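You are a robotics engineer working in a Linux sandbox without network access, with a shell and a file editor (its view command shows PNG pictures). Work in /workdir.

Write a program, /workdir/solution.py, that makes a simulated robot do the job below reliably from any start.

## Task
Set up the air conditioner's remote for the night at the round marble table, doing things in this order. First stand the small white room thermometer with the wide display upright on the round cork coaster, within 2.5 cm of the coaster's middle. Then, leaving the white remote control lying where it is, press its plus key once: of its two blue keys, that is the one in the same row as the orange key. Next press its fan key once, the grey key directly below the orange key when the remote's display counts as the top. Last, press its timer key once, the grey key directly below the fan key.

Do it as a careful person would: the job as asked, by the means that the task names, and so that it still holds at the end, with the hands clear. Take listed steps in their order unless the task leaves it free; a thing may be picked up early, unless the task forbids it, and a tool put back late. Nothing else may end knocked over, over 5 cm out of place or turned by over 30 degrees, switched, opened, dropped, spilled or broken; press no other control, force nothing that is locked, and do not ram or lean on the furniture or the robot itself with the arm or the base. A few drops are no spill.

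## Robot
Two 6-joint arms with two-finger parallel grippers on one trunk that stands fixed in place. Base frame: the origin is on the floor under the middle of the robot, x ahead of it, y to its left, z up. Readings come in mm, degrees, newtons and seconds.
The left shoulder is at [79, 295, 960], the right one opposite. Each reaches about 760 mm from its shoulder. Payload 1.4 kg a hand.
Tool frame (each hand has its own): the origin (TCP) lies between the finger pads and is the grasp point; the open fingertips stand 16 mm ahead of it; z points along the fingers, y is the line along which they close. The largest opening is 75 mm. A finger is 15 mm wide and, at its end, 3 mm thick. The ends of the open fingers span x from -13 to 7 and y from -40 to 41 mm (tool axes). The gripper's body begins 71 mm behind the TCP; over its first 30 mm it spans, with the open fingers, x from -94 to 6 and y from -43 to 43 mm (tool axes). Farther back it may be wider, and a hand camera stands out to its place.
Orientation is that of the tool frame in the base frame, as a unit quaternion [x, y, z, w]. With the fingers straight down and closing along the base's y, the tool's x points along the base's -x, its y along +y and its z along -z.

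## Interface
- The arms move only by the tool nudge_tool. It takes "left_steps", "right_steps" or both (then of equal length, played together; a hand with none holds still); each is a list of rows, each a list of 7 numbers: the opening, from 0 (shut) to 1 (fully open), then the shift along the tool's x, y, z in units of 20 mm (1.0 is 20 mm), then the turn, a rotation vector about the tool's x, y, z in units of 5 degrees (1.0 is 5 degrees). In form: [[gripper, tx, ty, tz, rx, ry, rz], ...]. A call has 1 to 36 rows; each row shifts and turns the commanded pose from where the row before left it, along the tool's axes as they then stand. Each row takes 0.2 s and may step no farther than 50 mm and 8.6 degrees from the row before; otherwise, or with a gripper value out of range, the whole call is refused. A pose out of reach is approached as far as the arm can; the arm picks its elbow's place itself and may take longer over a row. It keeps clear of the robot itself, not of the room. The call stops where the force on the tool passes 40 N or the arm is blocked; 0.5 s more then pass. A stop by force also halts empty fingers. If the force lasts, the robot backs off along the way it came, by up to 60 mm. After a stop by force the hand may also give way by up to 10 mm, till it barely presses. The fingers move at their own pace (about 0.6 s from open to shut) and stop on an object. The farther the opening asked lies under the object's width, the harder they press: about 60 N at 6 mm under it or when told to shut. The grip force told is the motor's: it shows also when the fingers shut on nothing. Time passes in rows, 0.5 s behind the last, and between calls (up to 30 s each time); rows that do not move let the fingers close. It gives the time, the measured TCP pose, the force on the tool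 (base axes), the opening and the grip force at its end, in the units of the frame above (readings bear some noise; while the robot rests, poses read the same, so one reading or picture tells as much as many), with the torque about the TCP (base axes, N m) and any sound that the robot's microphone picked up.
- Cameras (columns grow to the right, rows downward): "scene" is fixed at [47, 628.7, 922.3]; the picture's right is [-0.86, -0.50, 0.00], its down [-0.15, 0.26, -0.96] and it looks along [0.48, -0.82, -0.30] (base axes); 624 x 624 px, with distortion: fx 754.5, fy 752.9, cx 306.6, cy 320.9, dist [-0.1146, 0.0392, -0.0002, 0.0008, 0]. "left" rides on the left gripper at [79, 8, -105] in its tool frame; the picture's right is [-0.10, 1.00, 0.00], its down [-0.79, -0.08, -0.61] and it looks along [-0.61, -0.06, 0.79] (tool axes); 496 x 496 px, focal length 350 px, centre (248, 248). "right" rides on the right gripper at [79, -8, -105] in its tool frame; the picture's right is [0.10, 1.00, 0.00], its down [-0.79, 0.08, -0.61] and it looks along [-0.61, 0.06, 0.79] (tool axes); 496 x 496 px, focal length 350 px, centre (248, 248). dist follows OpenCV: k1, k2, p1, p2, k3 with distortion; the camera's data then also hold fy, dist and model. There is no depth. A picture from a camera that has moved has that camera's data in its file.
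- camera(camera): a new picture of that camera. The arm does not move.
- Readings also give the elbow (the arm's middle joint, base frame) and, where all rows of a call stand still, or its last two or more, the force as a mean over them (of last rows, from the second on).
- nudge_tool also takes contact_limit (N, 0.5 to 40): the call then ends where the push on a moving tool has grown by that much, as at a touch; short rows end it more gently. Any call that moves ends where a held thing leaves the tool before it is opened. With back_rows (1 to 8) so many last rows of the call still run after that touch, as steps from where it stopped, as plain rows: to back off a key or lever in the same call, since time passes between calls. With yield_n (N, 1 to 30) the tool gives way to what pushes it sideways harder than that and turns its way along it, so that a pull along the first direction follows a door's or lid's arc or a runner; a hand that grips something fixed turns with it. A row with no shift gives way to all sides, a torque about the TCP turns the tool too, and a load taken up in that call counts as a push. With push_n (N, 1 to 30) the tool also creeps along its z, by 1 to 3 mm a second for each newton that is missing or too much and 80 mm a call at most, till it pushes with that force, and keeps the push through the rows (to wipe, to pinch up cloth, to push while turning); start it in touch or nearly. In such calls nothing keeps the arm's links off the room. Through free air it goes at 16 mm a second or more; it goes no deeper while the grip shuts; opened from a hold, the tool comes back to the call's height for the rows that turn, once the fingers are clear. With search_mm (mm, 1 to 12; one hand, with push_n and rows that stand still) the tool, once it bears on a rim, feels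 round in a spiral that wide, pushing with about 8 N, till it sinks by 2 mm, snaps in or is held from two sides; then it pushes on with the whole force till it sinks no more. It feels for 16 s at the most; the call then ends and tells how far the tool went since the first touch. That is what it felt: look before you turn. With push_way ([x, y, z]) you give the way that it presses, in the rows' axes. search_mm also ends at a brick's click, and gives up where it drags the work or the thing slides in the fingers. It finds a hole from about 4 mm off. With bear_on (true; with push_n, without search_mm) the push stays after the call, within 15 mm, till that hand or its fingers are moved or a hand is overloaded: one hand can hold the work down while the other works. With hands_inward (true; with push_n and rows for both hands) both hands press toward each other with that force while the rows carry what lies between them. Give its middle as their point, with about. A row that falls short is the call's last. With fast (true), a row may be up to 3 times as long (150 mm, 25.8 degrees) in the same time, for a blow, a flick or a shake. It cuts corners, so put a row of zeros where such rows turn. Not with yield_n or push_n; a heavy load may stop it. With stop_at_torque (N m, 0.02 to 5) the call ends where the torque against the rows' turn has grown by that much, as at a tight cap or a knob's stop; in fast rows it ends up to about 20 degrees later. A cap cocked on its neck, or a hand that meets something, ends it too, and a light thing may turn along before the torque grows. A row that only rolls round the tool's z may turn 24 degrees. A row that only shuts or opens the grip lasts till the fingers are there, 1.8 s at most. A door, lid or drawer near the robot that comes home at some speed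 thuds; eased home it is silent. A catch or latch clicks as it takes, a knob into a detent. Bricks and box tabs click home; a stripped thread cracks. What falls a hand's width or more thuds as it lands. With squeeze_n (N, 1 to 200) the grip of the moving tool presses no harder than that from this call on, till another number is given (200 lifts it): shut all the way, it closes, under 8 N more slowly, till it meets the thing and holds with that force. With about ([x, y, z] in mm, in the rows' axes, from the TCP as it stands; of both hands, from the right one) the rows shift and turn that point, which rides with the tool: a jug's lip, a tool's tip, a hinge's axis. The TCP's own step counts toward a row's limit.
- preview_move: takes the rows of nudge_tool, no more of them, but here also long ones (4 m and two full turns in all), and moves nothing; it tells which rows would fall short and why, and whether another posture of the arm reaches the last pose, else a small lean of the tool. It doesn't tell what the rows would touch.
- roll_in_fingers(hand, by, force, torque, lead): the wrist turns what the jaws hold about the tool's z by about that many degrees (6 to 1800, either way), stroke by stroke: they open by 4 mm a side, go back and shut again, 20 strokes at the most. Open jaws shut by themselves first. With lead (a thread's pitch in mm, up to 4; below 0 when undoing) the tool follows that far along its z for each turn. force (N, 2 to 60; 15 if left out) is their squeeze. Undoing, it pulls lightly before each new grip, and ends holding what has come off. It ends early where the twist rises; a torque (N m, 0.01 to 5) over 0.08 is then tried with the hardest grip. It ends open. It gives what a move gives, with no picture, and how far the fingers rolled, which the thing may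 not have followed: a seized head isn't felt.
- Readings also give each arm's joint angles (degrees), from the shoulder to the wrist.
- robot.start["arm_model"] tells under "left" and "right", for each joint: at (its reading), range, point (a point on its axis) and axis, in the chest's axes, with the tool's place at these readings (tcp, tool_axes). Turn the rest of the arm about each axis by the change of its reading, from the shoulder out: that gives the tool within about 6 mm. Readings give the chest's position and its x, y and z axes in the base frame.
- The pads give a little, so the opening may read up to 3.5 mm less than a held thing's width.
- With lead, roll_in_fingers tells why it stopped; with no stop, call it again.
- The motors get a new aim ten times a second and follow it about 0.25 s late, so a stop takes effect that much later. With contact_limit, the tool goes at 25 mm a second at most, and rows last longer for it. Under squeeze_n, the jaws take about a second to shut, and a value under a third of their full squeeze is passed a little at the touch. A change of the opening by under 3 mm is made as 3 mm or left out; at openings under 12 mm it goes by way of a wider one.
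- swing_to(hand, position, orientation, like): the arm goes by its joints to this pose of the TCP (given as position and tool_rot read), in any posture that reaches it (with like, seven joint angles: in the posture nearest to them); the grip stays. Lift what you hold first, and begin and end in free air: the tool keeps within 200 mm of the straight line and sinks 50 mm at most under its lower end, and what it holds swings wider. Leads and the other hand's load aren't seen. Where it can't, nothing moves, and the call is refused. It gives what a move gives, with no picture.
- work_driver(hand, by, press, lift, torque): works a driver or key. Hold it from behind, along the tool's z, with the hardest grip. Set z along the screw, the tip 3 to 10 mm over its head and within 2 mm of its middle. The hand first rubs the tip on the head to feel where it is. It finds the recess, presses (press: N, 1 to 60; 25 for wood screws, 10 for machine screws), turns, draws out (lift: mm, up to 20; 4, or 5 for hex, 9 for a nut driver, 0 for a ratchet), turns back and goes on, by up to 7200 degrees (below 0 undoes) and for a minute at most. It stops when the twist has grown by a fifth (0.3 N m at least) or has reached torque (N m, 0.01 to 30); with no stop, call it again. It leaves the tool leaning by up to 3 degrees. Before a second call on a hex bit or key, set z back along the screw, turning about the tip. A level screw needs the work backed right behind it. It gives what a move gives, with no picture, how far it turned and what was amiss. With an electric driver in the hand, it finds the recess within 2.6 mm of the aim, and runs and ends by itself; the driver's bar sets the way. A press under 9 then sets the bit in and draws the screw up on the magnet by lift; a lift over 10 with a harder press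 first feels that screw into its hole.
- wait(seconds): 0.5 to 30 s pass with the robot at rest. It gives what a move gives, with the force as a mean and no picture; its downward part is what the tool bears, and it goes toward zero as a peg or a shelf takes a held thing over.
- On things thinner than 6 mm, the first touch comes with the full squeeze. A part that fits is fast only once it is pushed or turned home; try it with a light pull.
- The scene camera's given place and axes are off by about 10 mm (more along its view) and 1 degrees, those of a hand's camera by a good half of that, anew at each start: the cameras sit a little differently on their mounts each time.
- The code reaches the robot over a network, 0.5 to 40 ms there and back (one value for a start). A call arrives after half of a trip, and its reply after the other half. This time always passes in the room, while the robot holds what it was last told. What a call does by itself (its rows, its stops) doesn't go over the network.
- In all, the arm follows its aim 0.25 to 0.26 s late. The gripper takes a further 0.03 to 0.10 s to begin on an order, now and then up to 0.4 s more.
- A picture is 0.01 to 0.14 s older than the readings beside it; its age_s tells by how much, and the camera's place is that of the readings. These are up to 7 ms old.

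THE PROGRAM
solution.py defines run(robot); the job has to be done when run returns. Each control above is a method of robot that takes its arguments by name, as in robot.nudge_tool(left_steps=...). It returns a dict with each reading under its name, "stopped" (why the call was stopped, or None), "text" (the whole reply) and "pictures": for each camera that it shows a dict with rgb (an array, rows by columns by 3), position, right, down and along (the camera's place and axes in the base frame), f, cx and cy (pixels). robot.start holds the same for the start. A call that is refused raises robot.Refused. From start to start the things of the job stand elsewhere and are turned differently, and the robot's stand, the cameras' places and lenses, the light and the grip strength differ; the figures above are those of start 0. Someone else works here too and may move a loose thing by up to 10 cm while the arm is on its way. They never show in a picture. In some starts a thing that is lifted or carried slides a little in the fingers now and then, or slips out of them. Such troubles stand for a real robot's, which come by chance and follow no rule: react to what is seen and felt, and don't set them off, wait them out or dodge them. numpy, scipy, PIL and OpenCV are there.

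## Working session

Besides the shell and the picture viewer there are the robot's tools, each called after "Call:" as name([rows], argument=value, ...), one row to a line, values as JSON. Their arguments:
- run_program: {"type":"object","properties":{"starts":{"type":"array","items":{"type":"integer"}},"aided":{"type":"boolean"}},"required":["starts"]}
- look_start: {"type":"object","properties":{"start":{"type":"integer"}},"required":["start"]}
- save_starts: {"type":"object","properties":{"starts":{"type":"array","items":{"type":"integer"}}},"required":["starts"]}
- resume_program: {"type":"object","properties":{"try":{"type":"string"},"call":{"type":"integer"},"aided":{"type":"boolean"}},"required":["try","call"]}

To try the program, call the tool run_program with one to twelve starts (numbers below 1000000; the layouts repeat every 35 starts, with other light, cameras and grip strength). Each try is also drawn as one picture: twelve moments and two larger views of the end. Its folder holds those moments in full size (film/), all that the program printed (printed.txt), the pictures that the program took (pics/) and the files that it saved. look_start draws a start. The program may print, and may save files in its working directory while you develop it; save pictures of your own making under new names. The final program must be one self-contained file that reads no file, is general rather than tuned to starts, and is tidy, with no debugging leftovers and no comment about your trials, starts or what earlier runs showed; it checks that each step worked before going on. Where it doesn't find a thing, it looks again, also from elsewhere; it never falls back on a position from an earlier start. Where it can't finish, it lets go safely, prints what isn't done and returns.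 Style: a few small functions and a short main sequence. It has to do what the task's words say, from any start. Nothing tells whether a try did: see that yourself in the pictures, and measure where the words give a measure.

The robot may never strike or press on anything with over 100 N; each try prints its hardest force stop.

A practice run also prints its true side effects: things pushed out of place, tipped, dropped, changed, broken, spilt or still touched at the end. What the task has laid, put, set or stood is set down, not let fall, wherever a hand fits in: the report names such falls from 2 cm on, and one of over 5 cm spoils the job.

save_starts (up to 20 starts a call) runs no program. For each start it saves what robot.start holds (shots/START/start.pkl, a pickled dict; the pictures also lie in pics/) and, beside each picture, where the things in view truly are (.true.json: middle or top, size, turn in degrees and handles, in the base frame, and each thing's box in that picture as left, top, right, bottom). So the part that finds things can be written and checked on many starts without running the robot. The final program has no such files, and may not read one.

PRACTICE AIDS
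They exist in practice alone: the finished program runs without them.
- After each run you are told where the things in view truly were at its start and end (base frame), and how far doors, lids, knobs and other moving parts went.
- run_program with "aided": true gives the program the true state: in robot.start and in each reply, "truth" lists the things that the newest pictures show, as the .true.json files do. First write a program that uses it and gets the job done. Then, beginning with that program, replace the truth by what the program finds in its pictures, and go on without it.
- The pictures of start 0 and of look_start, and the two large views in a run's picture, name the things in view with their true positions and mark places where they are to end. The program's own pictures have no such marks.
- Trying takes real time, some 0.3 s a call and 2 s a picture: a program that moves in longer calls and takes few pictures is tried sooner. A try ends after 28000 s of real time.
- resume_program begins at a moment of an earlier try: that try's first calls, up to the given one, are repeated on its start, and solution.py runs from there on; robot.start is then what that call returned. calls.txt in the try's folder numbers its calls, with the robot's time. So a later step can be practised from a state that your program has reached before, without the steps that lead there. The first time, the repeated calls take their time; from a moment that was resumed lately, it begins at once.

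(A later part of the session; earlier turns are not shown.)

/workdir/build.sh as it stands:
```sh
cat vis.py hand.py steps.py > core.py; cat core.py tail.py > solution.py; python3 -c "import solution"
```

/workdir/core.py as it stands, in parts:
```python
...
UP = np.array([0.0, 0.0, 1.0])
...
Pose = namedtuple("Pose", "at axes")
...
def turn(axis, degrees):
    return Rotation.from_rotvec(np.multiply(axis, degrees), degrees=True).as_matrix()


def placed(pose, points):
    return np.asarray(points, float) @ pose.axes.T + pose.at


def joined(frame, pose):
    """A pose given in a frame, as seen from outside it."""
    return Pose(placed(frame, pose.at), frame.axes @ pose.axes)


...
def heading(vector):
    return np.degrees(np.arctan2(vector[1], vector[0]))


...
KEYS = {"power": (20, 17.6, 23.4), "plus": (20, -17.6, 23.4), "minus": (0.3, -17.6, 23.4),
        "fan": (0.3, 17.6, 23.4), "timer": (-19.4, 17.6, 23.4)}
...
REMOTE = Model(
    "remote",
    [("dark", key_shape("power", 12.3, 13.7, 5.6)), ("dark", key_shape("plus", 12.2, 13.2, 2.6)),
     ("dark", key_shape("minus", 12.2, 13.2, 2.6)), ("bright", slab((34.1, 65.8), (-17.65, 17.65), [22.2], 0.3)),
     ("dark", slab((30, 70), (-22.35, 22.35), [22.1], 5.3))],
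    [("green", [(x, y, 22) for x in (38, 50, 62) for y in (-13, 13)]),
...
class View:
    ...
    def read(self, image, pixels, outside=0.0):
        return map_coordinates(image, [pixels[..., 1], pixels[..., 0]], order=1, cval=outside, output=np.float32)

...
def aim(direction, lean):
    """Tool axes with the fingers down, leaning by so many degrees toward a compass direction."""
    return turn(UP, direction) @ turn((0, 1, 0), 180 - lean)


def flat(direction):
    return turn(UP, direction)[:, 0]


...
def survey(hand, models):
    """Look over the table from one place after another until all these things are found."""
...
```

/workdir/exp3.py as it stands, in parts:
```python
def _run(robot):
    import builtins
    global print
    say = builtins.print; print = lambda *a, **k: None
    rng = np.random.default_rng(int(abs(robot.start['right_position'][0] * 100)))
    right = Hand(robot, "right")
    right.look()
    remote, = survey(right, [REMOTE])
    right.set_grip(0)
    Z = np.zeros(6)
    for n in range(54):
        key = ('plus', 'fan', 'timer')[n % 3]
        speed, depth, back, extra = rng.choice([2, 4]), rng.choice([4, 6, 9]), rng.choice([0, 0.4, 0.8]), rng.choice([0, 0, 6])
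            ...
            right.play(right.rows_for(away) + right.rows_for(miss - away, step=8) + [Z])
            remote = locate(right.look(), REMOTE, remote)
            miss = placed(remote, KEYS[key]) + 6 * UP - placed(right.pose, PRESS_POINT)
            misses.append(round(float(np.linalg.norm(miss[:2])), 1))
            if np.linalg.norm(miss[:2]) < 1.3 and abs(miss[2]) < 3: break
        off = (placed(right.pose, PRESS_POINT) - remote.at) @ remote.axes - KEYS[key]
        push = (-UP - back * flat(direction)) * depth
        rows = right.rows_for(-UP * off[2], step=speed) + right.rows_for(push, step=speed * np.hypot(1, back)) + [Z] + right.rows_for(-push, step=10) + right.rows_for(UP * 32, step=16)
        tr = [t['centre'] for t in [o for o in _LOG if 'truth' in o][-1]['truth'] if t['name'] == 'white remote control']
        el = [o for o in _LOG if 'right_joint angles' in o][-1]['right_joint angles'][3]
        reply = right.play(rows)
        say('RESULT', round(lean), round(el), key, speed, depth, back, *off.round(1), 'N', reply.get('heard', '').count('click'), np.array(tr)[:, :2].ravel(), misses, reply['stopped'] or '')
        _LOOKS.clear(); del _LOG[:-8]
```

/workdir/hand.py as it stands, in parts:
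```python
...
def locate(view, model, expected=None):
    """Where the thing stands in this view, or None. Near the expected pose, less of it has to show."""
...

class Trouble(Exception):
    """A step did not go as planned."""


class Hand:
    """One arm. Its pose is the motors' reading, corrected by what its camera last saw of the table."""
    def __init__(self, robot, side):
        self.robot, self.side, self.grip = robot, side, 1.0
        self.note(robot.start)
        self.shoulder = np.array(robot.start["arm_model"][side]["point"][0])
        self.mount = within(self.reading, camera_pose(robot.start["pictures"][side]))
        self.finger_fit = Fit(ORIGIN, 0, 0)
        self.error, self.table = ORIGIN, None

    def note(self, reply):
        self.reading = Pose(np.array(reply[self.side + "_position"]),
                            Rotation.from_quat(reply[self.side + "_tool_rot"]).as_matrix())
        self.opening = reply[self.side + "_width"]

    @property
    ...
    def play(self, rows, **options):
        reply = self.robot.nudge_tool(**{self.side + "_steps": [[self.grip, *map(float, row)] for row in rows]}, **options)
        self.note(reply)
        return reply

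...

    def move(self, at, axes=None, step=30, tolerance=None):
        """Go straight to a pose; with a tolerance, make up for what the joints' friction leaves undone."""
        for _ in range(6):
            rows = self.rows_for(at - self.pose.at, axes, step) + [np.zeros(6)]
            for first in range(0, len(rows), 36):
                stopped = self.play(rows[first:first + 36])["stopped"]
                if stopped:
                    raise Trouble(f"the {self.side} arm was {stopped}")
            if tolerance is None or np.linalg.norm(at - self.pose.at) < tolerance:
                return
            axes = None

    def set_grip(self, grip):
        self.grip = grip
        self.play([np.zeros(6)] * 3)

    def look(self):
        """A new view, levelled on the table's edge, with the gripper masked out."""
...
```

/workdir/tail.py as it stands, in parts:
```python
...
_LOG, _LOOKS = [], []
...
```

```bash
cd /workdir && cat runs/009_start24/printed.txt | sed 's/  */ /g'
```

```text
rest cmd [0. 0. 0.] read [0.1 0. 0. ] later [0.4 0.4 0.2] true [-9.7 -2. 34.1] q [0. 0. 0. 0. 0. 0.] F [-5.9 1. 2.9] 8.9 
rest cmd [0. 0. 0.] read [0.1 0. 0. ] later [0.5 0.4 0.2] true [-9.6 -2. 34. ] q [0. 0.1 0. 0. 0. 0. ] F [-6.1 -0.2 2.4] 10.5 
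cycle 8 cmd [0. 0. 0.] read [ 1. -0.6 -1.2] later [ 1.1 -0.1 -0.7] true [-8.7 -2.1 33.3] q [ 0. 0.2 -0.1 -0.2 0. -0.1] F [-7.5 -0.2 3.3] 12.7 
cycle 8 cmd [0. 0. 0.] read [ 3.3 -0.7 2.2] later [ 3.8 -0.2 2.5] true [-6.7 -2.2 36. ] q [ 0. 0.2 -0.8 0.4 0. -0.1] F [ 3.1 0.7 -0.7] 14.7 
cycle 8 cmd [0. 0. 0.] read [ 2.9 -0.2 -0.7] later [ 3.1 0.3 -0.3] true [-6.6 -2.2 33.9] q [ 0. 0.6 -1. 0.2 0. -0.1] F [-10.1 1.2 4.4] 17.2 
cycle 8 cmd [0. 0. 0.] read [6. 0.7 2.6] later [6.2 1.2 2.9] true [-3.7 -2.3 37. ] q [ 0.1 0.5 -1.5 0.6 0. -0.1] F [-5.8 0.1 3.1] 19.5 
cycle 4 cmd [0. 0. 0.] read [ 3.1 -0.5 -0.7] later [ 3.6 0.1 -0.5] true [-6.6 -2.1 33.7] q [ 0. 0.8 -1.4 0.6 0. -0.1] F [-6.1 -0.8 3.3] 22.2 
cycle 4 cmd [0. 0. 0.] read [ 3.2 -0.5 0. ] later [3.4 0.1 0.3] true [-6.5 -2.2 34.4] q [ 0. 0.7 -1.4 0.7 0. -0.1] F [-8.3 -0.6 4.4] 24.9 
cycle 4 cmd [0. 0. 0.] read [ 4.1 -0.7 0.6] later [ 4.7 -0.2 0.8] true [-5.7 -2.3 35. ] q [ 0. 0.6 -1.5 0.6 0. -0.2] F [-5.3 -0.6 2.9] 27.6 
cycle 4 cmd [0. 0. 0.] read [ 5.5 -0.9 0. ] later [ 5.7 -0.6 0.4] true [-4. -2.4 34.2] q [-0.1 1. -2. 0.7 0. -0.2] F [-6.9 -0.1 4.1] 30.4 
cycle 2 cmd [0. 0. 0.] read [ 4.6 -1.2 0.2] later [ 4.8 -0.8 0.1] true [-5.4 -2.4 34.2] q [-0.1 0.8 -1.5 0.5 0. -0.2] F [-1.5 0.7 1.4] 33.7 
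cycle 2 cmd [0. 0. 0.] read [ 1.9 -0.9 -1.4] later [ 2.3 -0.5 -1.2] true [-7.9 -2.4 32.7] q [ 0. 0.7 -1.1 0.4 0. -0.2] F [-7.1 -0.3 4. ] 37.3 
cycle 2 cmd [0. 0. 0.] read [ 2.6 -1.6 -2.1] later [ 2.8 -0.9 -1.8] true [-7.1 -2.4 32.4] q [-0.1 0.9 -1.2 0.4 0. -0.3] F [-9.6 -0.7 3.8] 40.8 
cycle 2 cmd [0. 0. 0.] read [ 1.7 -1.4 -1.3] later [ 2.2 -1. -1. ] true [-7.9 -2.5 32.9] q [-0.1 0.5 -0.7 0.1 0. -0.3] F [-6.5 0.4 3.1] 44.3 
cycle 1 cmd [0. 0. 0.] read [ 2.7 -2.2 -0.7] later [ 3. -1.7 -0.3] true [-7. -2.7 33.6] q [-0.2 0.5 -0.8 0.1 0. -0.3] F [-3.8 1.5 1.7] 49.2 
cycle 1 cmd [0. 0. 0.] read [ 0.9 -2.4 -0.4] later [ 0.9 -1.4 -0.3] true [-9.1 -3. 33.6] q [-0.2 0.3 -0.4 0.3 0. -0.4] F [-3.1 1. 3. ] 54.7 
cycle 1 cmd [0. 0. 0.] read [ 3.9 -2. 0.6] later [ 4.1 -1.7 1. ] true [-6. -3.2 34.9] q [-0.2 0.6 -1.5 0.7 0. -0.4] F [-6.3 0.3 2.7] 59.6 
cycle 1 cmd [0. 0. 0.] read [ 2.7 -2.1 1.7] later [ 3.2 -1.7 2. ] true [-6.9 -3.3 35.9] q [-0.1 0.2 -0.7 0.4 0. -0.4] F [-6.7 0.5 2.8] 64.6 
cycle ease cmd [0. 0. 0.] read [ 2.7 -2.7 3.4] later [ 3.1 -2.1 3.8] true [-7.1 -3.4 37.7] q [-0.2 -0.1 -0.6 0.6 0. -0.4] F [-5.1 -0.3 2.2] 68.1 
cycle ease cmd [0. 0. 0.] read [ 3.3 -2.8 1.6] later [ 3.5 -2.4 2. ] true [-6.5 -3.7 36. ] q [-0.2 0.3 -1. 0.6 0. -0.5] F [-4.5 -0.3 3. ] 71.6 
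cycle ease cmd [0. 0. 0.] read [ 3. -3.1 2.4] later [ 3.2 -2.3 2.5] true [-6.8 -3.9 36.5] q [-0.2 0.1 -0.8 0.5 0. -0.5] F [-7.1 0.2 2.2] 75.1 
cycle ease cmd [0. 0. 0.] read [ 1.8 -3.2 1.5] later [ 2.2 -2.7 1.8] true [-7.8 -3.9 35.9] q [-0.3 0.2 -0.7 0.6 0. -0.5] F [-6.2 0.5 2.2] 78.4 
step cmd [ 0. 0. -1.] read [ 2.5 -3.2 0.7] later [ 2.5 -3.2 0.7] true q [-0.3 0.4 -1. 0.6 0. -0.5] F [-6.1 0.4 1.6] 80.1 
step cmd [ 0. 0. -2.] read [ 3.4 -3.5 -0.3] later [ 3.5 -2.9 -0. ] true [-6.4 -4. 33.8] q [-0.3 0.7 -1.4 0.6 0. -0.5] F [-0.9 0.3 1.1] 80.8 
step cmd [ 0. 0. -3.] read [ 3.1 -3.3 -1.3] later [ 3.1 -3.3 -1.3] true q [-0.3 0.9 -1.5 0.6 0. -0.5] F [-6.5 0.2 3.4] 82.5 
step cmd [ 0. 0. -4.] read [ 4.5 -3. -2.6] later [ 4.6 -2.6 -2.3] true [-5.3 -4.1 31.9] q [-0.3 1.3 -2.1 0.6 0. -0.5] F [-9.5 0.3 3.7] 83.3 
step cmd [ 0. 0. -5.] read [ 4.1 -3.8 -3. ] later [ 4.1 -3.8 -3. ] true q [-0.3 1.4 -2.1 0.6 0. -0.6] F [-12.5 0.4 4.8] 84.8 
step cmd [ 0. 0. -6.] read [ 4.5 -3.3 -3.8] later [ 4.8 -2.9 -3.6] true [-5.2 -4.2 30.4] q [-0.3 1.6 -2.3 0.6 0. -0.5] F [-6.6 -0.2 3.1] 85.5 
step cmd [ 0. 0. -7.] read [ 4.8 -3.6 -3.9] later [ 4.8 -3.6 -3.9] true q [-0.3 1.6 -2.3 0.5 0. -0.5] F [-8.1 0.5 4.6] 86.9 
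step cmd [ 0. 0. -8.] read [ 3.6 -3.2 -5.5] later [ 4.2 -2.9 -5.1] true [-5.9 -4.2 28.8] q [-0.3 1.8 -2.3 0.5 0. -0.5] F [-5.7 0.9 3.6] 87.6 
step cmd [ 0. 0. -9.] read [ 4.9 -3.1 -5.7] later [ 4.9 -3.1 -5.7] true q [-0.3 1.9 -2.4 0.2 0. -0.5] F [-2.2 -0.7 2.4] 88.9 
step cmd [ 0. 0. -10.] read [ 4.2 -2.7 -8. ] later [ 4.6 -2.5 -7.5] true [-5.1 -4.3 26.7] q [-0.2 2.2 -2.6 0.2 0. -0.5] F [-5.9 -0.5 5.2] 89.7 
step cmd [ 0. 0. -11.] read [ 3.6 -3.1 -9.4] later [ 3.6 -3.1 -9.4] true q [-0.2 2.4 -2.6 0.2 0. -0.5] F [-6. 0.7 3.7] 91.0 
step cmd [ 0. 0. -12.] read [ 3.2 -3. -10. ] later [ 3.5 -2.4 -9.8] true [-6.2 -4.2 24.3] q [-0.2 2.5 -2.7 0.2 0. -0.5] F [-7.3 1.1 2.6] 91.8 
step cmd [ 0. 0. -13.] read [ 2.9 -3. -11.1] later [ 2.9 -3. -11.1] true q [-0.2 2.6 -2.7 0.2 0. -0.5] F [-11.3 0. 5.4] 93.2 
step cmd [ 0. 0. -14.] read [ 2.9 -3.7 -12.2] later [ 3. -3.3 -11.6] true [-6.6 -4.3 22.2] q [-0.3 2.8 -2.9 0.1 0. -0.5] F [-6. -0.2 2.8] 93.9 
stepup cmd [ 0. 0. -13.] read [ 3.8 -3.4 -11.3] later [ 3.8 -3.4 -11.3] true q [-0.3 2.8 -3. 0.1 0. -0.5] F [-6.6 -1.3 3.1] 95.4 
stepup cmd [ 0. 0. -12.] read [ 3.9 -4. -11.3] later [ 3.9 -3.4 -11.2] true [-5.8 -4.4 22.7] q [-0.3 2.8 -3. 0.1 0. -0.6] F [-5.4 0.4 1.7] 96.1 
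stepup cmd [ 0. 0. -11.] read [ 4. -4.1 -11.2] later [ 4. -4.1 -11.2] true q [-0.3 2.8 -3. 0.1 0. -0.6] F [-3. 0.2 1.6] 97.7 
stepup cmd [ 0. 0. -10.] read [ 4. -4.1 -11.2] later [ 4. -3.5 -11. ] true [-5.8 -4.5 22.7] q [-0.3 2.8 -3. 0.1 0. -0.6] F [-1.9 0.5 0.8] 98.4 
stepup cmd [ 0. 0. -9.] read [ 3.9 -4. -11.1] later [ 3.9 -4. -11.1] true q [-0.3 2.8 -3. 0.1 0. -0.6] F [-0.3 0.5 0.2] 99.8 
stepup cmd [ 0. 0. -8.] read [ 3.9 -4. -11. ] later [ 4.1 -3.7 -10.9] true [-5.8 -4.6 22.6] q [-0.4 2.8 -3. 0.1 0. -0.6] F [1.7 0.4 0.3] 100.5 
stepup cmd [ 0. 0. -7.] read [ 3.9 -3.7 -11. ] later [ 3.9 -3.7 -11. ] true q [-0.3 2.8 -3. 0.1 0. -0.6] F [ 2.4 1.3 -1.3] 101.8 
stepup cmd [ 0. 0. -6.] read [ 3.2 -4.1 -11.2] later [ 3. -3.9 -11.2] true [-6.5 -4.7 22.1] q [-0.4 2.7 -2.9 0.1 0. -0.6] F [ 9.9 0.8 -5.1] 102.6 
stepup cmd [ 0. 0. -5.] read [ 2. -4. -12.2] later [ 2. -4. -12.2] true q [-0.3 2.7 -2.7 0.1 0. -0.6] F [ 3.8 -0.6 -2.6] 103.9 
stepup cmd [ 0. 0. -4.] read [ -1.2 -4.2 -14.1] later [ -1. -3.6 -13.9] true [-11.5 -4.4 19.4] q [-0.4 2.7 -2.2 0.1 0. -0.6] F [ 5.6 0.1 -2.7] 104.7 
stepup cmd [ 0. 0. -3.] read [ -1.2 -3.7 -14. ] later [ -1.2 -3.7 -14. ] true q [-0.3 2.7 -2.2 0.1 0. -0.6] F [ 2.9 -1.2 -2.6] 106.0 
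stepup cmd [ 0. 0. -2.] read [ -1.2 -3.9 -13.9] later [ -0.9 -3.3 -13.7] true [-11.4 -4.5 19.5] q [-0.3 2.7 -2.2 0.1 0. -0.6] F [ 4.5 -0.2 -2.4] 106.7 
stepup cmd [ 0. 0. -1.] read [ -2.1 -3.8 -12.8] later [ -2.1 -3.8 -12.8] true q [-0.3 2.3 -1.7 0.1 0. -0.6] F [ 9.6 -0.2 -5.5] 108.2 
stepup cmd [0. 0. 0.] read [ -1.7 -3.6 -11.8] later [ -1.4 -3.2 -11.7] true [-12.4 -4.6 21.3] q [-0.3 2.2 -1.7 0.2 0. -0.6] F [ 9.1 0.7 -5.9] 108.9 
step2 cmd [ 0. 0. -2.] read [ -2.2 -3.7 -12.5] later [ -2.2 -3.7 -12.5] true q [-0.3 2.3 -1.7 0.2 0. -0.6] F [-2.7 0.2 0. ] 110.2 
step2 cmd [ 0. 0. -4.] read [ -1.6 -4. -12.2] later [ -1.3 -3.6 -12. ] true [-11.7 -4.6 21.6] q [-0.3 2.3 -1.8 0.2 0. -0.6] F [-2.7 -0.4 0.3] 111.0 
step2 cmd [ 0. 0. -6.] read [ 1. -4.3 -10.5] later [ 1. -4.3 -10.5] true q [-0.4 2.3 -2.3 0.3 0. -0.6] F [-8.8 0.5 3.6] 112.3 
step2 cmd [ 0. 0. -8.] read [ 1.4 -4.3 -10.3] later [ 1.6 -3.7 -9.9] true [-8.5 -4.9 23.6] q [-0.4 2.3 -2.3 0.3 0. -0.6] F [-1.3 0.2 0.7] 113.0 
step2 cmd [ 0. 0. -10.] read [ 1.3 -4.4 -10.5] later [ 1.3 -4.4 -10.5] true q [-0.4 2.4 -2.3 0.3 0. -0.6] F [-4.9 -0.2 1.8] 114.4 
step2 cmd [ 0. 0. -12.] read [ 2.7 -4.3 -11. ] later [ 3.1 -3.6 -10.7] true [-6.7 -5. 23.4] q [-0.4 2.6 -2.8 0.2 0. -0.6] F [-10.4 -0.3 5.2] 115.1 
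step2 cmd [ 0. 0. -14.] read [ 3. -2.7 -13. ] later [ 3. -2.7 -13. ] true q [-0.2 2.9 -2.9 0. 0. -0.5] F [-12.6 -0.4 5.6] 116.4 
step2 cmd [ 0. 0. -16.] read [ 3.6 -4.1 -14.6] later [ 3.8 -3.7 -14.6] true [-5.9 -5. 19.7] q [-0.3 3.3 -3.2 -0.2 0. -0.6] F [-8.1 0.4 4.4] 117.2 
up cmd [0. 0. 0.] read [ -3.2 -4.5 -10.2] later [-3.1 -4. -9.9] true [-13.7 -4.8 23.3] q [-0.4 1.5 -0.5 -0.4 0. -0.6] F [ 7.5 -0.5 -4. ] 119.1 
out cmd [1. 0. 0.] read [ -3.4 -4.6 -10. ] later [ -3.4 -4.6 -10. ] true q [-0.4 1.5 -0.7 -0.1 0. -0.6] F [-9.7 -0.3 1.8] 120.6 
out cmd [2. 0. 0.] read [ 1.3 -4.4 -5.8] later [ 1.6 -3.8 -5.5] true [-8.8 -5.1 28.1] q [-0.4 1.5 -1.7 0.5 0. -0.6] F [-3.4 0.9 0.2] 121.4 
out cmd [3. 0. 0.] read [ 1.3 -4.1 -5.7] later [ 1.3 -4.1 -5.7] true q [-0.4 1.5 -1.7 0.4 0. -0.6] F [-2.1 -0.5 0.3] 122.8 
out cmd [4. 0. 0.] read [ 3.9 -4. -3.3] later [ 4.4 -3.5 -3. ] true [-6.1 -5.3 30.5] q [-0.3 1.5 -2.3 0.8 0. -0.6] F [-10.6 0.8 4.5] 123.5 
out cmd [5. 0. 0.] read [ 8.8 -4.2 0.6] later [ 8.8 -4.2 0.6] true q [-0.4 1.6 -3.4 1.4 0. -0.6] F [-10.2 -0.6 4. ] 124.9 
out cmd [6. 0. 0.] read [ 9.7 -3.4 1.3] later [10.1 -2.6 1.5] true [ 0.4 -5.6 35.3] q [-0.3 1.7 -3.9 1.5 0. -0.6] F [-7.9 -1.4 3.1] 125.7 
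out cmd [7. 0. 0.] read [10.1 -3.5 1.6] later [10.1 -3.5 1.6] true q [-0.3 1.7 -4. 1.6 0. -0.6] F [-6.9 0.6 2.6] 127.0 
out cmd [8. 0. 0.] read [11.8 -3.9 1.4] later [12. -2.7 1.6] true [ 2.1 -5.7 35.4] q [-0.3 2.2 -5. 2.2 0. -0.6] F [-8.8 0.2 3.9] 127.7 
out cmd [9. 0. 0.] read [13.7 -3.6 1.2] later [13.7 -3.6 1.2] true q [-0.3 2.7 -6. 2.6 0. -0.6] F [-8.9 -0.9 3.9] 129.0 
out cmd [10. 0. 0.] read [13.9 -3.5 0.4] later [14.3 -3. 0.8] true [ 4.4 -5.7 34.5] q [-0.3 3. -6.5 2.8 0. -0.6] F [-11.5 -0. 3.5] 129.8 
in cmd [9. 0. 0.] read [14.3 -3.8 0.9] later [14.3 -3.8 0.9] true q [-0.3 3. -6.6 2.9 0. -0.6] F [-7. 1. 3.3] 131.1 
in cmd [8. 0. 0.] read [13.2 -4.2 -0.2] later [13.4 -3.7 0.2] true [ 3.1 -5.7 33.6] q [-0.4 3. -6.3 2.8 0. -0.6] F [ 3.7 -0.8 -0.4] 131.8 
in cmd [7. 0. 0.] read [ 7.7 -3.7 -4.7] later [ 7.7 -3.7 -4.7] true q [-0.3 3. -5.2 2.4 0. -0.6] F [ 3.4 -0.9 -0.8] 133.1 
in cmd [6. 0. 0.] read [ 6.9 -3.1 -5.5] later [ 7. -2.9 -4.9] true [-3.2 -5.4 28.5] q [-0.2 2.9 -5. 2.4 0. -0.6] F [ 9.4 -0.2 -3.6] 133.9 
in cmd [5. 0. 0.] read [ 3.1 -4.3 -8.6] later [ 3.1 -4.3 -8.6] true q [-0.4 3. -4.3 2. 0. -0.6] F [ 0.5 -0.1 0.2] 135.2 
in cmd [4. 0. 0.] read [ 2.3 -3.8 -9.6] later [ 2.5 -3.3 -9.1] true [-8. -5.3 24. ] q [-0.3 3. -4. 1.9 0. -0.6] F [ 4.5 -0.4 -2.9] 135.9 
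in cmd [3. 0. 0.] read [ -0. -3.8 -11.1] later [ -0. -3.8 -11.1] true q [-0.3 2.9 -3.4 1.6 0. -0.6] F [ 5.2 0.5 -3.2] 137.2 
in cmd [2. 0. 0.] read [ -1.8 -4.2 -11.3] later [ -1.6 -3.9 -11.1] true [-12.2 -5.1 22.1] q [-0.4 2.6 -2.7 1.3 0. -0.6] F [ 6. -0.5 -3.2] 138.0 
in cmd [1. 0. 0.] read [ -2.8 -4. -11.8] later [ -2.8 -4. -11.8] true q [-0.3 2.4 -2.2 1. 0. -0.6] F [ 6.5 0.3 -4.1] 139.3 
in cmd [0. 0. 0.] read [ -3.8 -3.9 -12.1] later [ -3.4 -3.3 -12. ] true [-14.3 -5. 21.3] q [-0.3 2.2 -1.7 0.6 0. -0.6] F [ 7.8 1. -3.9] 140.0 
in cmd [-1. 0. 0.] read [ -4.2 -3.5 -12. ] later [ -4.2 -3.5 -12. ] true q [-0.3 2. -1.3 0.5 0. -0.6] F [ 6. -0.1 -2.7] 141.4 
in cmd [-2. 0. 0.] read [ -5.3 -4.1 -11.1] later [ -4.9 -3.7 -10.9] true [-15.9 -5. 22.3] q [-0.4 1.6 -0.7 0.2 0. -0.6] F [ 6.7 0.4 -2.8] 142.1 
in cmd [-3. 0. 0.] read [ -5.1 -3.6 -11. ] later [ -5.1 -3.6 -11. ] true q [-0.3 1.6 -0.7 0.2 0. -0.6] F [10.8 -0.5 -4.9] 143.4 
in cmd [-4. 0. 0.] read [ -6.8 -4.2 -12.4] later [ -6.8 -3.7 -12.3] true [-17.4 -4.9 21.1] q [-0.4 1.4 0.2 -0.5 0. -0.6] F [ 5.9 -0.8 -2.8] 144.2 
in cmd [-5. 0. 0.] read [ -7.8 -4.2 -12.7] later [ -7.8 -4.2 -12.7] true q [-0.3 1.2 0.7 -0.7 0. -0.6] F [ 5.5 0.3 -2.7] 145.5 
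in cmd [-6. 0. 0.] read [ -9.1 -4. -12.2] later [ -8.8 -3.5 -11.8] true [-19.4 -4.9 21.3] q [-0.3 0.9 1.3 -1. 0. -0.6] F [ 5.5 -0.1 -3.2] 146.2 
side cmd [-6. 1. 0.] read [ -8.9 -3. -12.4] later [ -8.9 -3. -12.4] true q [-0.2 0.9 1.3 -1.1 0. -0.6] F [ 5.6 0.6 -3.7] 147.6 
side cmd [-6. 2. 0.] read [ -8.9 -3. -12.4] later [ -8.8 -2.7 -11.9] true [-19.4 -4.9 21.2] q [-0.2 0.9 1.4 -1.1 0. -0.6] F [ 5.2 -0.4 -2.5] 148.3 
side cmd [-6. 3. 0.] read [ -9. -2.8 -11.6] later [ -9. -2.8 -11.6] true q [-0.2 0.8 1.5 -1.1 0.1 -0.6] F [ 5. -0.6 -3.2] 149.7 
side cmd [-6. 4. 0.] read [ -9. -2.3 -11.6] later [ -8.6 -1.8 -11.5] true [-19.5 -4.9 21.9] q [-0.1 0.8 1.5 -1.1 0.1 -0.5] F [ 6. -0.8 -3.2] 150.5 
side cmd [-6. 5. 0.] read [ -8.9 -1.3 -11.6] later [ -8.9 -1.3 -11.6] true q [ 0. 0.7 1.5 -1.1 0.1 -0.5] F [ 7. -0.5 -3.3] 151.8 
side cmd [-6. 6. 0.] read [ -9.1 -0.2 -11.3] later [ -8.8 0.4 -11.1] true [-19.5 -2.8 22. ] q [ 0.1 0.7 1.5 -1.1 0.1 -0.4] F [ 5.9 -0.4 -4.1] 152.5 
side cmd [-6. 7. 0.] read [ -9.1 1.1 -11.4] later [ -9.1 1.1 -11.4] true q [ 0.2 0.7 1.5 -1.1 0.1 -0.2] F [ 5.7 -1.3 -3.5] 153.8 
side cmd [-6. 8. 0.] read [ -9. 2.5 -11.3] later [ -8.7 3. -11.2] true [-19.4 -0.3 22.1] q [ 0.4 0.7 1.5 -1.1 0.1 -0.1] F [ 5.4 -0.5 -3.5] 154.6 
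side- cmd [-6. 7. 0.] read [ -9. 2.1 -11.2] later [ -9. 2.1 -11.2] true q [ 0.3 0.7 1.5 -1.1 0.1 -0.1] F [ 5.1 0.1 -3.4] 155.9 
side- cmd [-6. 6. 0.] read [ -9. 1.9 -11.2] later [ -8.7 2.3 -11.1] true [-19.3 -0.2 22.2] q [ 0.3 0.7 1.5 -1.1 0.1 -0.1] F [ 4.2 0.3 -3.1] 156.7 
side- cmd [-6. 5. 0.] read [ -8.8 1.5 -11.2] later [ -8.8 1.5 -11.2] true q [ 0.3 0.7 1.5 -1.1 0.1 -0.1] F [ 8.5 0.6 -5. ] 158.0 
side- cmd [-6. 4. 0.] read [ -9.8 0.4 -11.6] later [ -9.5 1.1 -11.5] true [-20. -0.2 22.1] q [ 0.1 0.6 1.8 -1.3 0.1 -0.2] F [ 3.5 -0.3 -1.6] 158.7 
side- cmd [-6. 3. 0.] read [ -9.6 -0.2 -11.4] later [ -9.6 -0.2 -11.4] true q [ 0.1 0.6 1.8 -1.2 0.1 -0.2] F [ 4. 0.1 -3.3] 160.1 
side- cmd [-6. 2. 0.] read [ -9.5 -0.5 -11.4] later [ -9.3 0. -11.2] true [-19.9 -0.3 22.3] q [ 0. 0.6 1.8 -1.2 0.1 -0.2] F [ 4. 0.3 -2.7] 160.8 
side- cmd [-6. 1. 0.] read [ -9.8 -1.5 -11.4] later [ -9.8 -1.5 -11.4] true q [-0.1 0.5 1.8 -1.2 0.1 -0.3] F [ 3.4 -0.2 -2. ] 162.3 
side- cmd [-6. 0. 0.] read [ -9.8 -1.6 -11.6] later [ -9.3 -1.1 -11.2] true [-19.8 -1.5 22.3] q [-0.1 0.6 1.8 -1.3 0.1 -0.3] F [ 1.5 0.8 -2. ] 163.1 
side- cmd [-6. -1. 0.] read [ -9.5 -3.9 -11.3] later [ -9.5 -3.9 -11.3] true q [-0.3 0.5 1.8 -1.3 0.1 -0.5] F [-1.3 1.1 -0.9] 164.4 
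side- cmd [-6. -2. 0.] read [ -9.4 -4.9 -11. ] later [ -9. -4.6 -10.8] true [-19.7 -4.9 22.4] q [-0.4 0.5 1.8 -1.3 0.1 -0.7] F [ 3.5 0.9 -2.9] 165.1 
```

```bash
cd /workdir && python3 - <<'E'
s=open('hand.py').read()
s=s.replace('''        self.shoulder = np.array(robot.start["arm_model"][side]["point"][0])
''','''        self.arm = robot.start["arm_model"][side]
        self.shoulder = np.array(self.arm["point"][0])
''')
s=s.replace('''        self.opening = reply[self.side + "_width"]
''','''        self.opening, self.joints = reply[self.side + "_width"], np.array(reply[self.side + "_joint angles"])
''')
s=s.replace('''    def move(self, at''','''    def bent(self, changes):
        """The tool's pose in the chest's axes if the joints were turned by these angles."""
        pose = Pose(np.array(self.arm["tcp"]), np.array(self.arm["tool_axes"]).T)
        angles = self.joints + changes - self.arm["at"]
        for point, axis, angle in reversed(list(zip(self.arm["point"], self.arm["axis"], angles))):
            pose = joined(Pose(point - turn(axis, angle) @ point, turn(axis, angle)), pose)
        return pose

    def joint_rows(self, changes, count):
        poses = [self.bent(changes * share) for share in np.linspace(0, 1, count + 1)]
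        steps = map(within, poses, poses[1:])
        return [np.r_[at / 20, Rotation.from_matrix(axes).as_rotvec(degrees=True) / 5] for at, axes in steps]

    def tip_rows(self, shift, step):
        """Rows that shift the fingertip with the elbow held still, as its stick and slip would shake the tip."""
        joints = np.eye(7)[[SWIVEL, SHOULDER, WRIST]]
        slopes = [placed(self.bent(joint / 2), TIP) - placed(self.bent(-joint / 2), TIP) for joint in joints]
        return self.joint_rows(shift @ np.linalg.inv(slopes) @ joints, int(np.linalg.norm(shift) / step) + 1)

    def move(self, at''')
s=s.replace('''class Trouble''','''SWIVEL, SHOULDER, ELBOW, WRIST = 0, 1, 3, 4
TIP = (6, 0, 16)


class Trouble''')
open('hand.py','w').write(s)
E
sh build.sh; cat > exp5.py <<'E'

def _run(robot):
    import builtins
    global print
    say = builtins.print; print = lambda *a, **k: None
    rng = np.random.default_rng(int(abs(robot.start['right_position'][0] * 100)))
    right = Hand(robot, "right")
    right.look()
    remote, = survey(right, [REMOTE])
    right.set_grip(0)
    Z = np.zeros(6); E = np.eye(7)[ELBOW]
    for n in range(45):
        key = ('plus', 'fan', 'timer')[n % 3]
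        speed, depth, back = rng.choice([2, 4]), rng.choice([4, 6, 9]), rng.choice([0, 0.4, 0.8])
        target = placed(remote, KEYS[key]); direction = heading(target - right.shoulder)
        if n % 3 == 0:
            relax = rng.choice([0.2, 0.7])
            lean = max(8, (np.linalg.norm((target - right.shoulder)[:2]) - 446) * 0.235)
            axes = aim(direction, lean)
            right.move(target + 55 * UP - axes @ TIP, axes)
            right.play(right.joint_rows(3 * E, 3) + [Z] + right.joint_rows(-relax * E, 1))
            remote = locate(right.look(), REMOTE, remote)
        misses = []; extra = 0; els = []
        for rise in (20, 12, 7, 5, 5, 5):
            miss = placed(remote, KEYS[key]) + rise * UP - placed(right.pose, TIP)
            if rise < 20: miss[2] = min(miss[2], 0)
            r = right.play(right.tip_rows(miss, 8 if rise > 15 else 3)); extra += r.get('heard', '').count('click'); els.append(float(right.joints[ELBOW]))
            remote = locate(right.look(), REMOTE, remote)
            off = placed(right.pose, TIP) - placed(remote, KEYS[key])
            misses.append((off @ turn(UP, direction)).round(1).tolist())
            if np.linalg.norm(off[:2]) < 1.3 and off[2] < 8: break
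        push = (-UP - back * flat(direction)) * depth
        rows = right.tip_rows(-UP * off[2], speed) + right.tip_rows(push, speed * np.hypot(1, back)) + [Z] + right.tip_rows(-push, 10) + right.tip_rows(UP * 25, 13)
        tr = [t['centre'] for t in [o for o in _LOG if 'truth' in o][-1]['truth'] if t['name'] == 'white remote control']
        reply = right.play(rows)
        say('RESULT', round(lean), key, speed, depth, back, relax, 'N', reply.get('heard', '').count('click'), extra, np.array(tr)[:, :2].ravel(), 'el', els[0], els[-1], right.joints[ELBOW], str(misses).replace(',', ''), reply['stopped'] or '')
        _LOOKS.clear(); del _LOG[:-8]
E
cat core.py tail.py exp5.py > solution.py
```

```text
(no output)
```

Call:
run_program(starts=[24], aided=true)

```text
start 24: the program ran to its end; ended at 590 s after 542 calls; force stops 0; side effects: none; picture: runs/010_start24/film.png
truly, at the start (base frame, mm): room thermometer middle [448.0, 153.0, 592.0], turned -90.0 degrees; coaster top [628.0, 160.0, 556.0], turned 129.0 degrees; white remote plus key middle [518.0, -29.0, 573.0], slid to -0.0 (shut 0.0, open 1.0); white remote fan key middle [496.0, 5.0, 573.0], slid to -0.0 (shut 0.0, open 1.0); white remote timer key middle [477.0, 4.0, 573.0], slid to -0.0 (shut 0.0, open 1.0); white remote light key middle [479.0, -32.0, 573.0], slid to -0.0 (shut 0.0, open 1.0); white remote turbo key middle [478.0, -14.0, 573.0], slid to -0.0 (shut 0.0, open 1.0); white remote minus key middle [498.0, -30.0, 573.0], slid to -0.0 (shut 0.0, open 1.0); white remote swing key middle [497.0, -13.0, 573.0], slid to -0.0 (shut 0.0, open 1.0); white remote mode key middle [517.0, -11.0, 573.0], slid to -0.0 (shut 0.0, open 1.0); white remote control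 middle [497.0, -13.0, 561.0], turned -86.0 degrees; white remote power key middle [516.0, 6.0, 573.0], slid to -0.0 (shut 0.0, open 1.0); coaster middle [628.0, 160.0, 553.0], turned 129.0 degrees; round marble table middle [545.0, 18.0, 275.0], turned -90.0 degrees
truly, at the end (base frame, mm): room thermometer middle [448.0, 153.0, 592.0], turned -90.0 degrees; coaster top [628.0, 160.0, 556.0], turned 129.0 degrees; white remote plus key middle [526.0, -24.0, 573.0], slid to -0.0 (shut 0.0, open 1.0); white remote fan key middle [504.0, 9.0, 573.0], slid to -0.0 (shut 0.0, open 1.0); white remote timer key middle [485.0, 8.0, 573.0], slid to -0.0 (shut 0.0, open 1.0); white remote turbo key middle [486.0, -9.0, 573.0], slid to -0.0 (shut 0.0, open 1.0); white remote light key middle [487.0, -27.0, 573.0], slid to -0.0 (shut 0.0, open 1.0); white remote swing key middle [505.0, -8.0, 573.0], slid to -0.0 (shut 0.0, open 1.0); white remote minus key middle [506.0, -26.0, 573.0], slid to -0.0 (shut 0.0, open 1.0); white remote battery lid middle [456.0, -11.0, 552.0], slid to 0.0 (shut 0.0, open 54.0); white remote control middle [506.0, -8.0, 561.0], turned -86.0 degrees; white remote power key middle [524.0, 11.0, 573.0], slid to -0.0 (shut 0.0, open 1.0); white remote mode key middle [525.0, -7.0, 573.0], slid to -0.0 (shut 0.0, open 1.0); round marble table middle [545.0, 18.0, 275.0], turned -90.0 degrees; coaster middle [628.0, 160.0, 553.0], turned 129.0 degrees; remote stand middle [724.0, -62.0, 600.0], turned -90.0 degrees
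truly, parts that move: white remote plus key slides from 0 (shut) to 1 (open) mm: -0 at the start, -0 to 0.2 on the way, -0 at the end; white remote fan key slides from 0 (shut) to 1 (open) mm: -0 at the start, -0 to 0.2 on the way, -0 at the end; white remote timer key slides from 0 (shut) to 1 (open) mm: -0 at the start, -0 to -0 on the way, -0 at the end; white remote light key slides from 0 (shut) to 1 (open) mm: -0 at the start, -0 to -0 on the way, -0 at the end; white remote turbo key slides from 0 (shut) to 1 (open) mm: -0 at the start, -0 to -0 on the way, -0 at the end; white remote minus key slides from 0 (shut) to 1 (open) mm: -0 at the start, -0 to -0 on the way, -0 at the end; white remote swing key slides from 0 (shut) to 1 (open) mm: -0 at the start, -0 to -0 on the way, -0 at the end; white remote mode key slides from 0 (shut) to 1 (open) mm: -0 at the start, -0 to -0 on the way, -0 at the end
4] [-2.9 -0.6 0.9] [-1.0 -0.7 0.8]] 
RESULT 22 fan 2 4 0.8 0.7 N 1 0 [503. -10.] el 61.3 61.7 61.3 [[-3.9 -6.9 18.2] [2.6 -0.4 19.7] [10.5 -0.0 21.4] [0.4 1.6 4.1] [-0.8 1.7 2.9] [-1.2 1.7 2.1]] 
RESULT 22 timer 4 6 0.0 0.7 N 2 0 [503. -10.] el 61.4 61.6 62.2 [[2.1 -6.0 23.2] [6.2 -0.6 24.5] [5.1 0.5 11.9] [0.9 0.8 5.3]] 
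RESULT 22 plus 4 6 0.4 0.2 N 1 0 [504.  -9.] el 62.0 62.2 61.8 [[6.0 1.9 37.0] [-0.3 -0.8 12.4] [2.0 -0.9 8.1] [0.6 -0.8 5.1]] 
RESULT 22 fan 2 9 0.8 0.2 N 1 0 [504.  -9.] el 62.4 61.8 62.2 [[-4.2 -4.7 20.5] [10.8 -1.0 25.9] [4.3 1.1 11.8] [0.8 1.4 5.5] [0.7 1.4 5.1] [-0.4 1.4 4.3]] 
RESULT 22 timer 4 9 0.0 0.2 N 1 0 [504.  -9.] el 62.4 61.8 62.4 [[0.1 -3.3 20.1] [6.5 -0.3 22.0] [4.9 1.0 13.8] [1.1 1.4 5.7] [-0.0 1.5 4.4] [-0.1 1.5 4.3]] 
RESULT 22 plus 2 4 0.4 0.2 N 1 0 [504.  -9.] el 62.4 62.3 63.5 [[5.1 -0.8 39.1] [-3.2 -0.7 9.5] [-0.4 -0.8 7.8]] 
RESULT 22 fan 2 4 0.4 0.2 N 0 0 [504.  -9.] el 63.4 62.7 63.1 [[-4.3 -5.7 20.1] [11.3 -2.0 27.0] [3.4 2.6 11.3] [-0.6 2.9 3.9] [-0.6 2.7 3.9] [-0.3 0.7 3.4]] 
RESULT 22 timer 4 9 0.8 0.2 N 1 0 [504.  -9.] el 63.6 63.7 64.9 [[-0.4 -4.7 21.5] [4.8 -1.4 22.6] [6.2 0.4 15.1] [1.5 0.6 6.6] [-2.3 0.8 2.4] [-1.8 0.9 1.5]] 
RESULT 22 plus 2 4 0.8 0.2 N 1 0 [504.  -9.] el 61.0 61.2 61.3 [[7.0 0.0 35.8] [1.7 -0.0 13.6] [-0.4 -0.5 7.4]] 
RESULT 22 fan 2 4 0.0 0.2 N 2 0 [504.  -9.] el 60.8 60.9 61.8 [[-3.4 -5.1 19.5] [7.0 -1.8 21.9] [5.2 -0.2 14.8] [1.7 0.4 6.2] [-0.3 0.5 3.7]] 
RESULT 22 timer 2 6 0.0 0.2 N 1 0 [505.  -9.] el 61.6 61.7 61.8 [[1.6 -0.7 21.7] [3.3 -0.1 22.3] [5.4 0.6 14.9] [3.0 0.9 7.3] [1.4 1.0 5.2] [-1.7 1.1 3.2]] 
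RESULT 23 plus 4 4 0.4 0.7 N 1 0 [505.  -9.] el 60.7 61.0 61.2 [[6.6 0.3 35.6] [3.5 0.2 13.2] [2.6 -0.2 9.6] [-2.3 0.1 2.0] [-0.5 -0.1 2.6]] 
RESULT 23 fan 2 4 0.8 0.7 N 0 0 [505.  -9.] el 61.3 60.7 60.8 [[-3.2 -5.6 20.4] [13.6 -1.9 28.4] [-0.8 0.3 8.9] [-3.3 0.5 1.5] [0.2 0.5 2.1]] 
RESULT 23 timer 4 6 0.0 0.7 N 1 0 [505.  -9.] el 61.0 61.0 61.8 [[-0.1 -1.2 22.6] [8.7 -0.9 25.4] [2.6 2.0 13.4] [-1.8 2.3 1.8] [0.5 2.3 1.5] [0.4 1.6 1.4]] 
RESULT 23 plus 2 9 0.4 0.2 N 1 0 [505.  -8.] el 61.7 61.2 61.7 [[6.1 -0.1 36.7] [-0.0 0.3 11.8] [-1.3 0.4 6.1] [-0.1 -0.7 5.7]] 
RESULT 23 fan 4 6 0.0 0.2 N 1 0 [505.  -8.] el 61.5 62.1 63.0 [[-2.8 -6.4 20.0] [6.7 -2.0 23.5] [4.7 0.2 15.1] [0.2 1.3 5.0] [-0.8 1.4 4.0] [0.4 1.4 3.5]] 
RESULT 23 timer 4 6 0.0 0.2 N 1 0 [505.  -8.] el 63.0 62.0 62.3 [[-0.4 -2.7 19.5] [7.6 -0.8 24.3] [7.5 0.9 16.5] [-2.7 1.5 2.5] [-0.2 1.3 1.8] [-0.3 1.4 1.9]]
```

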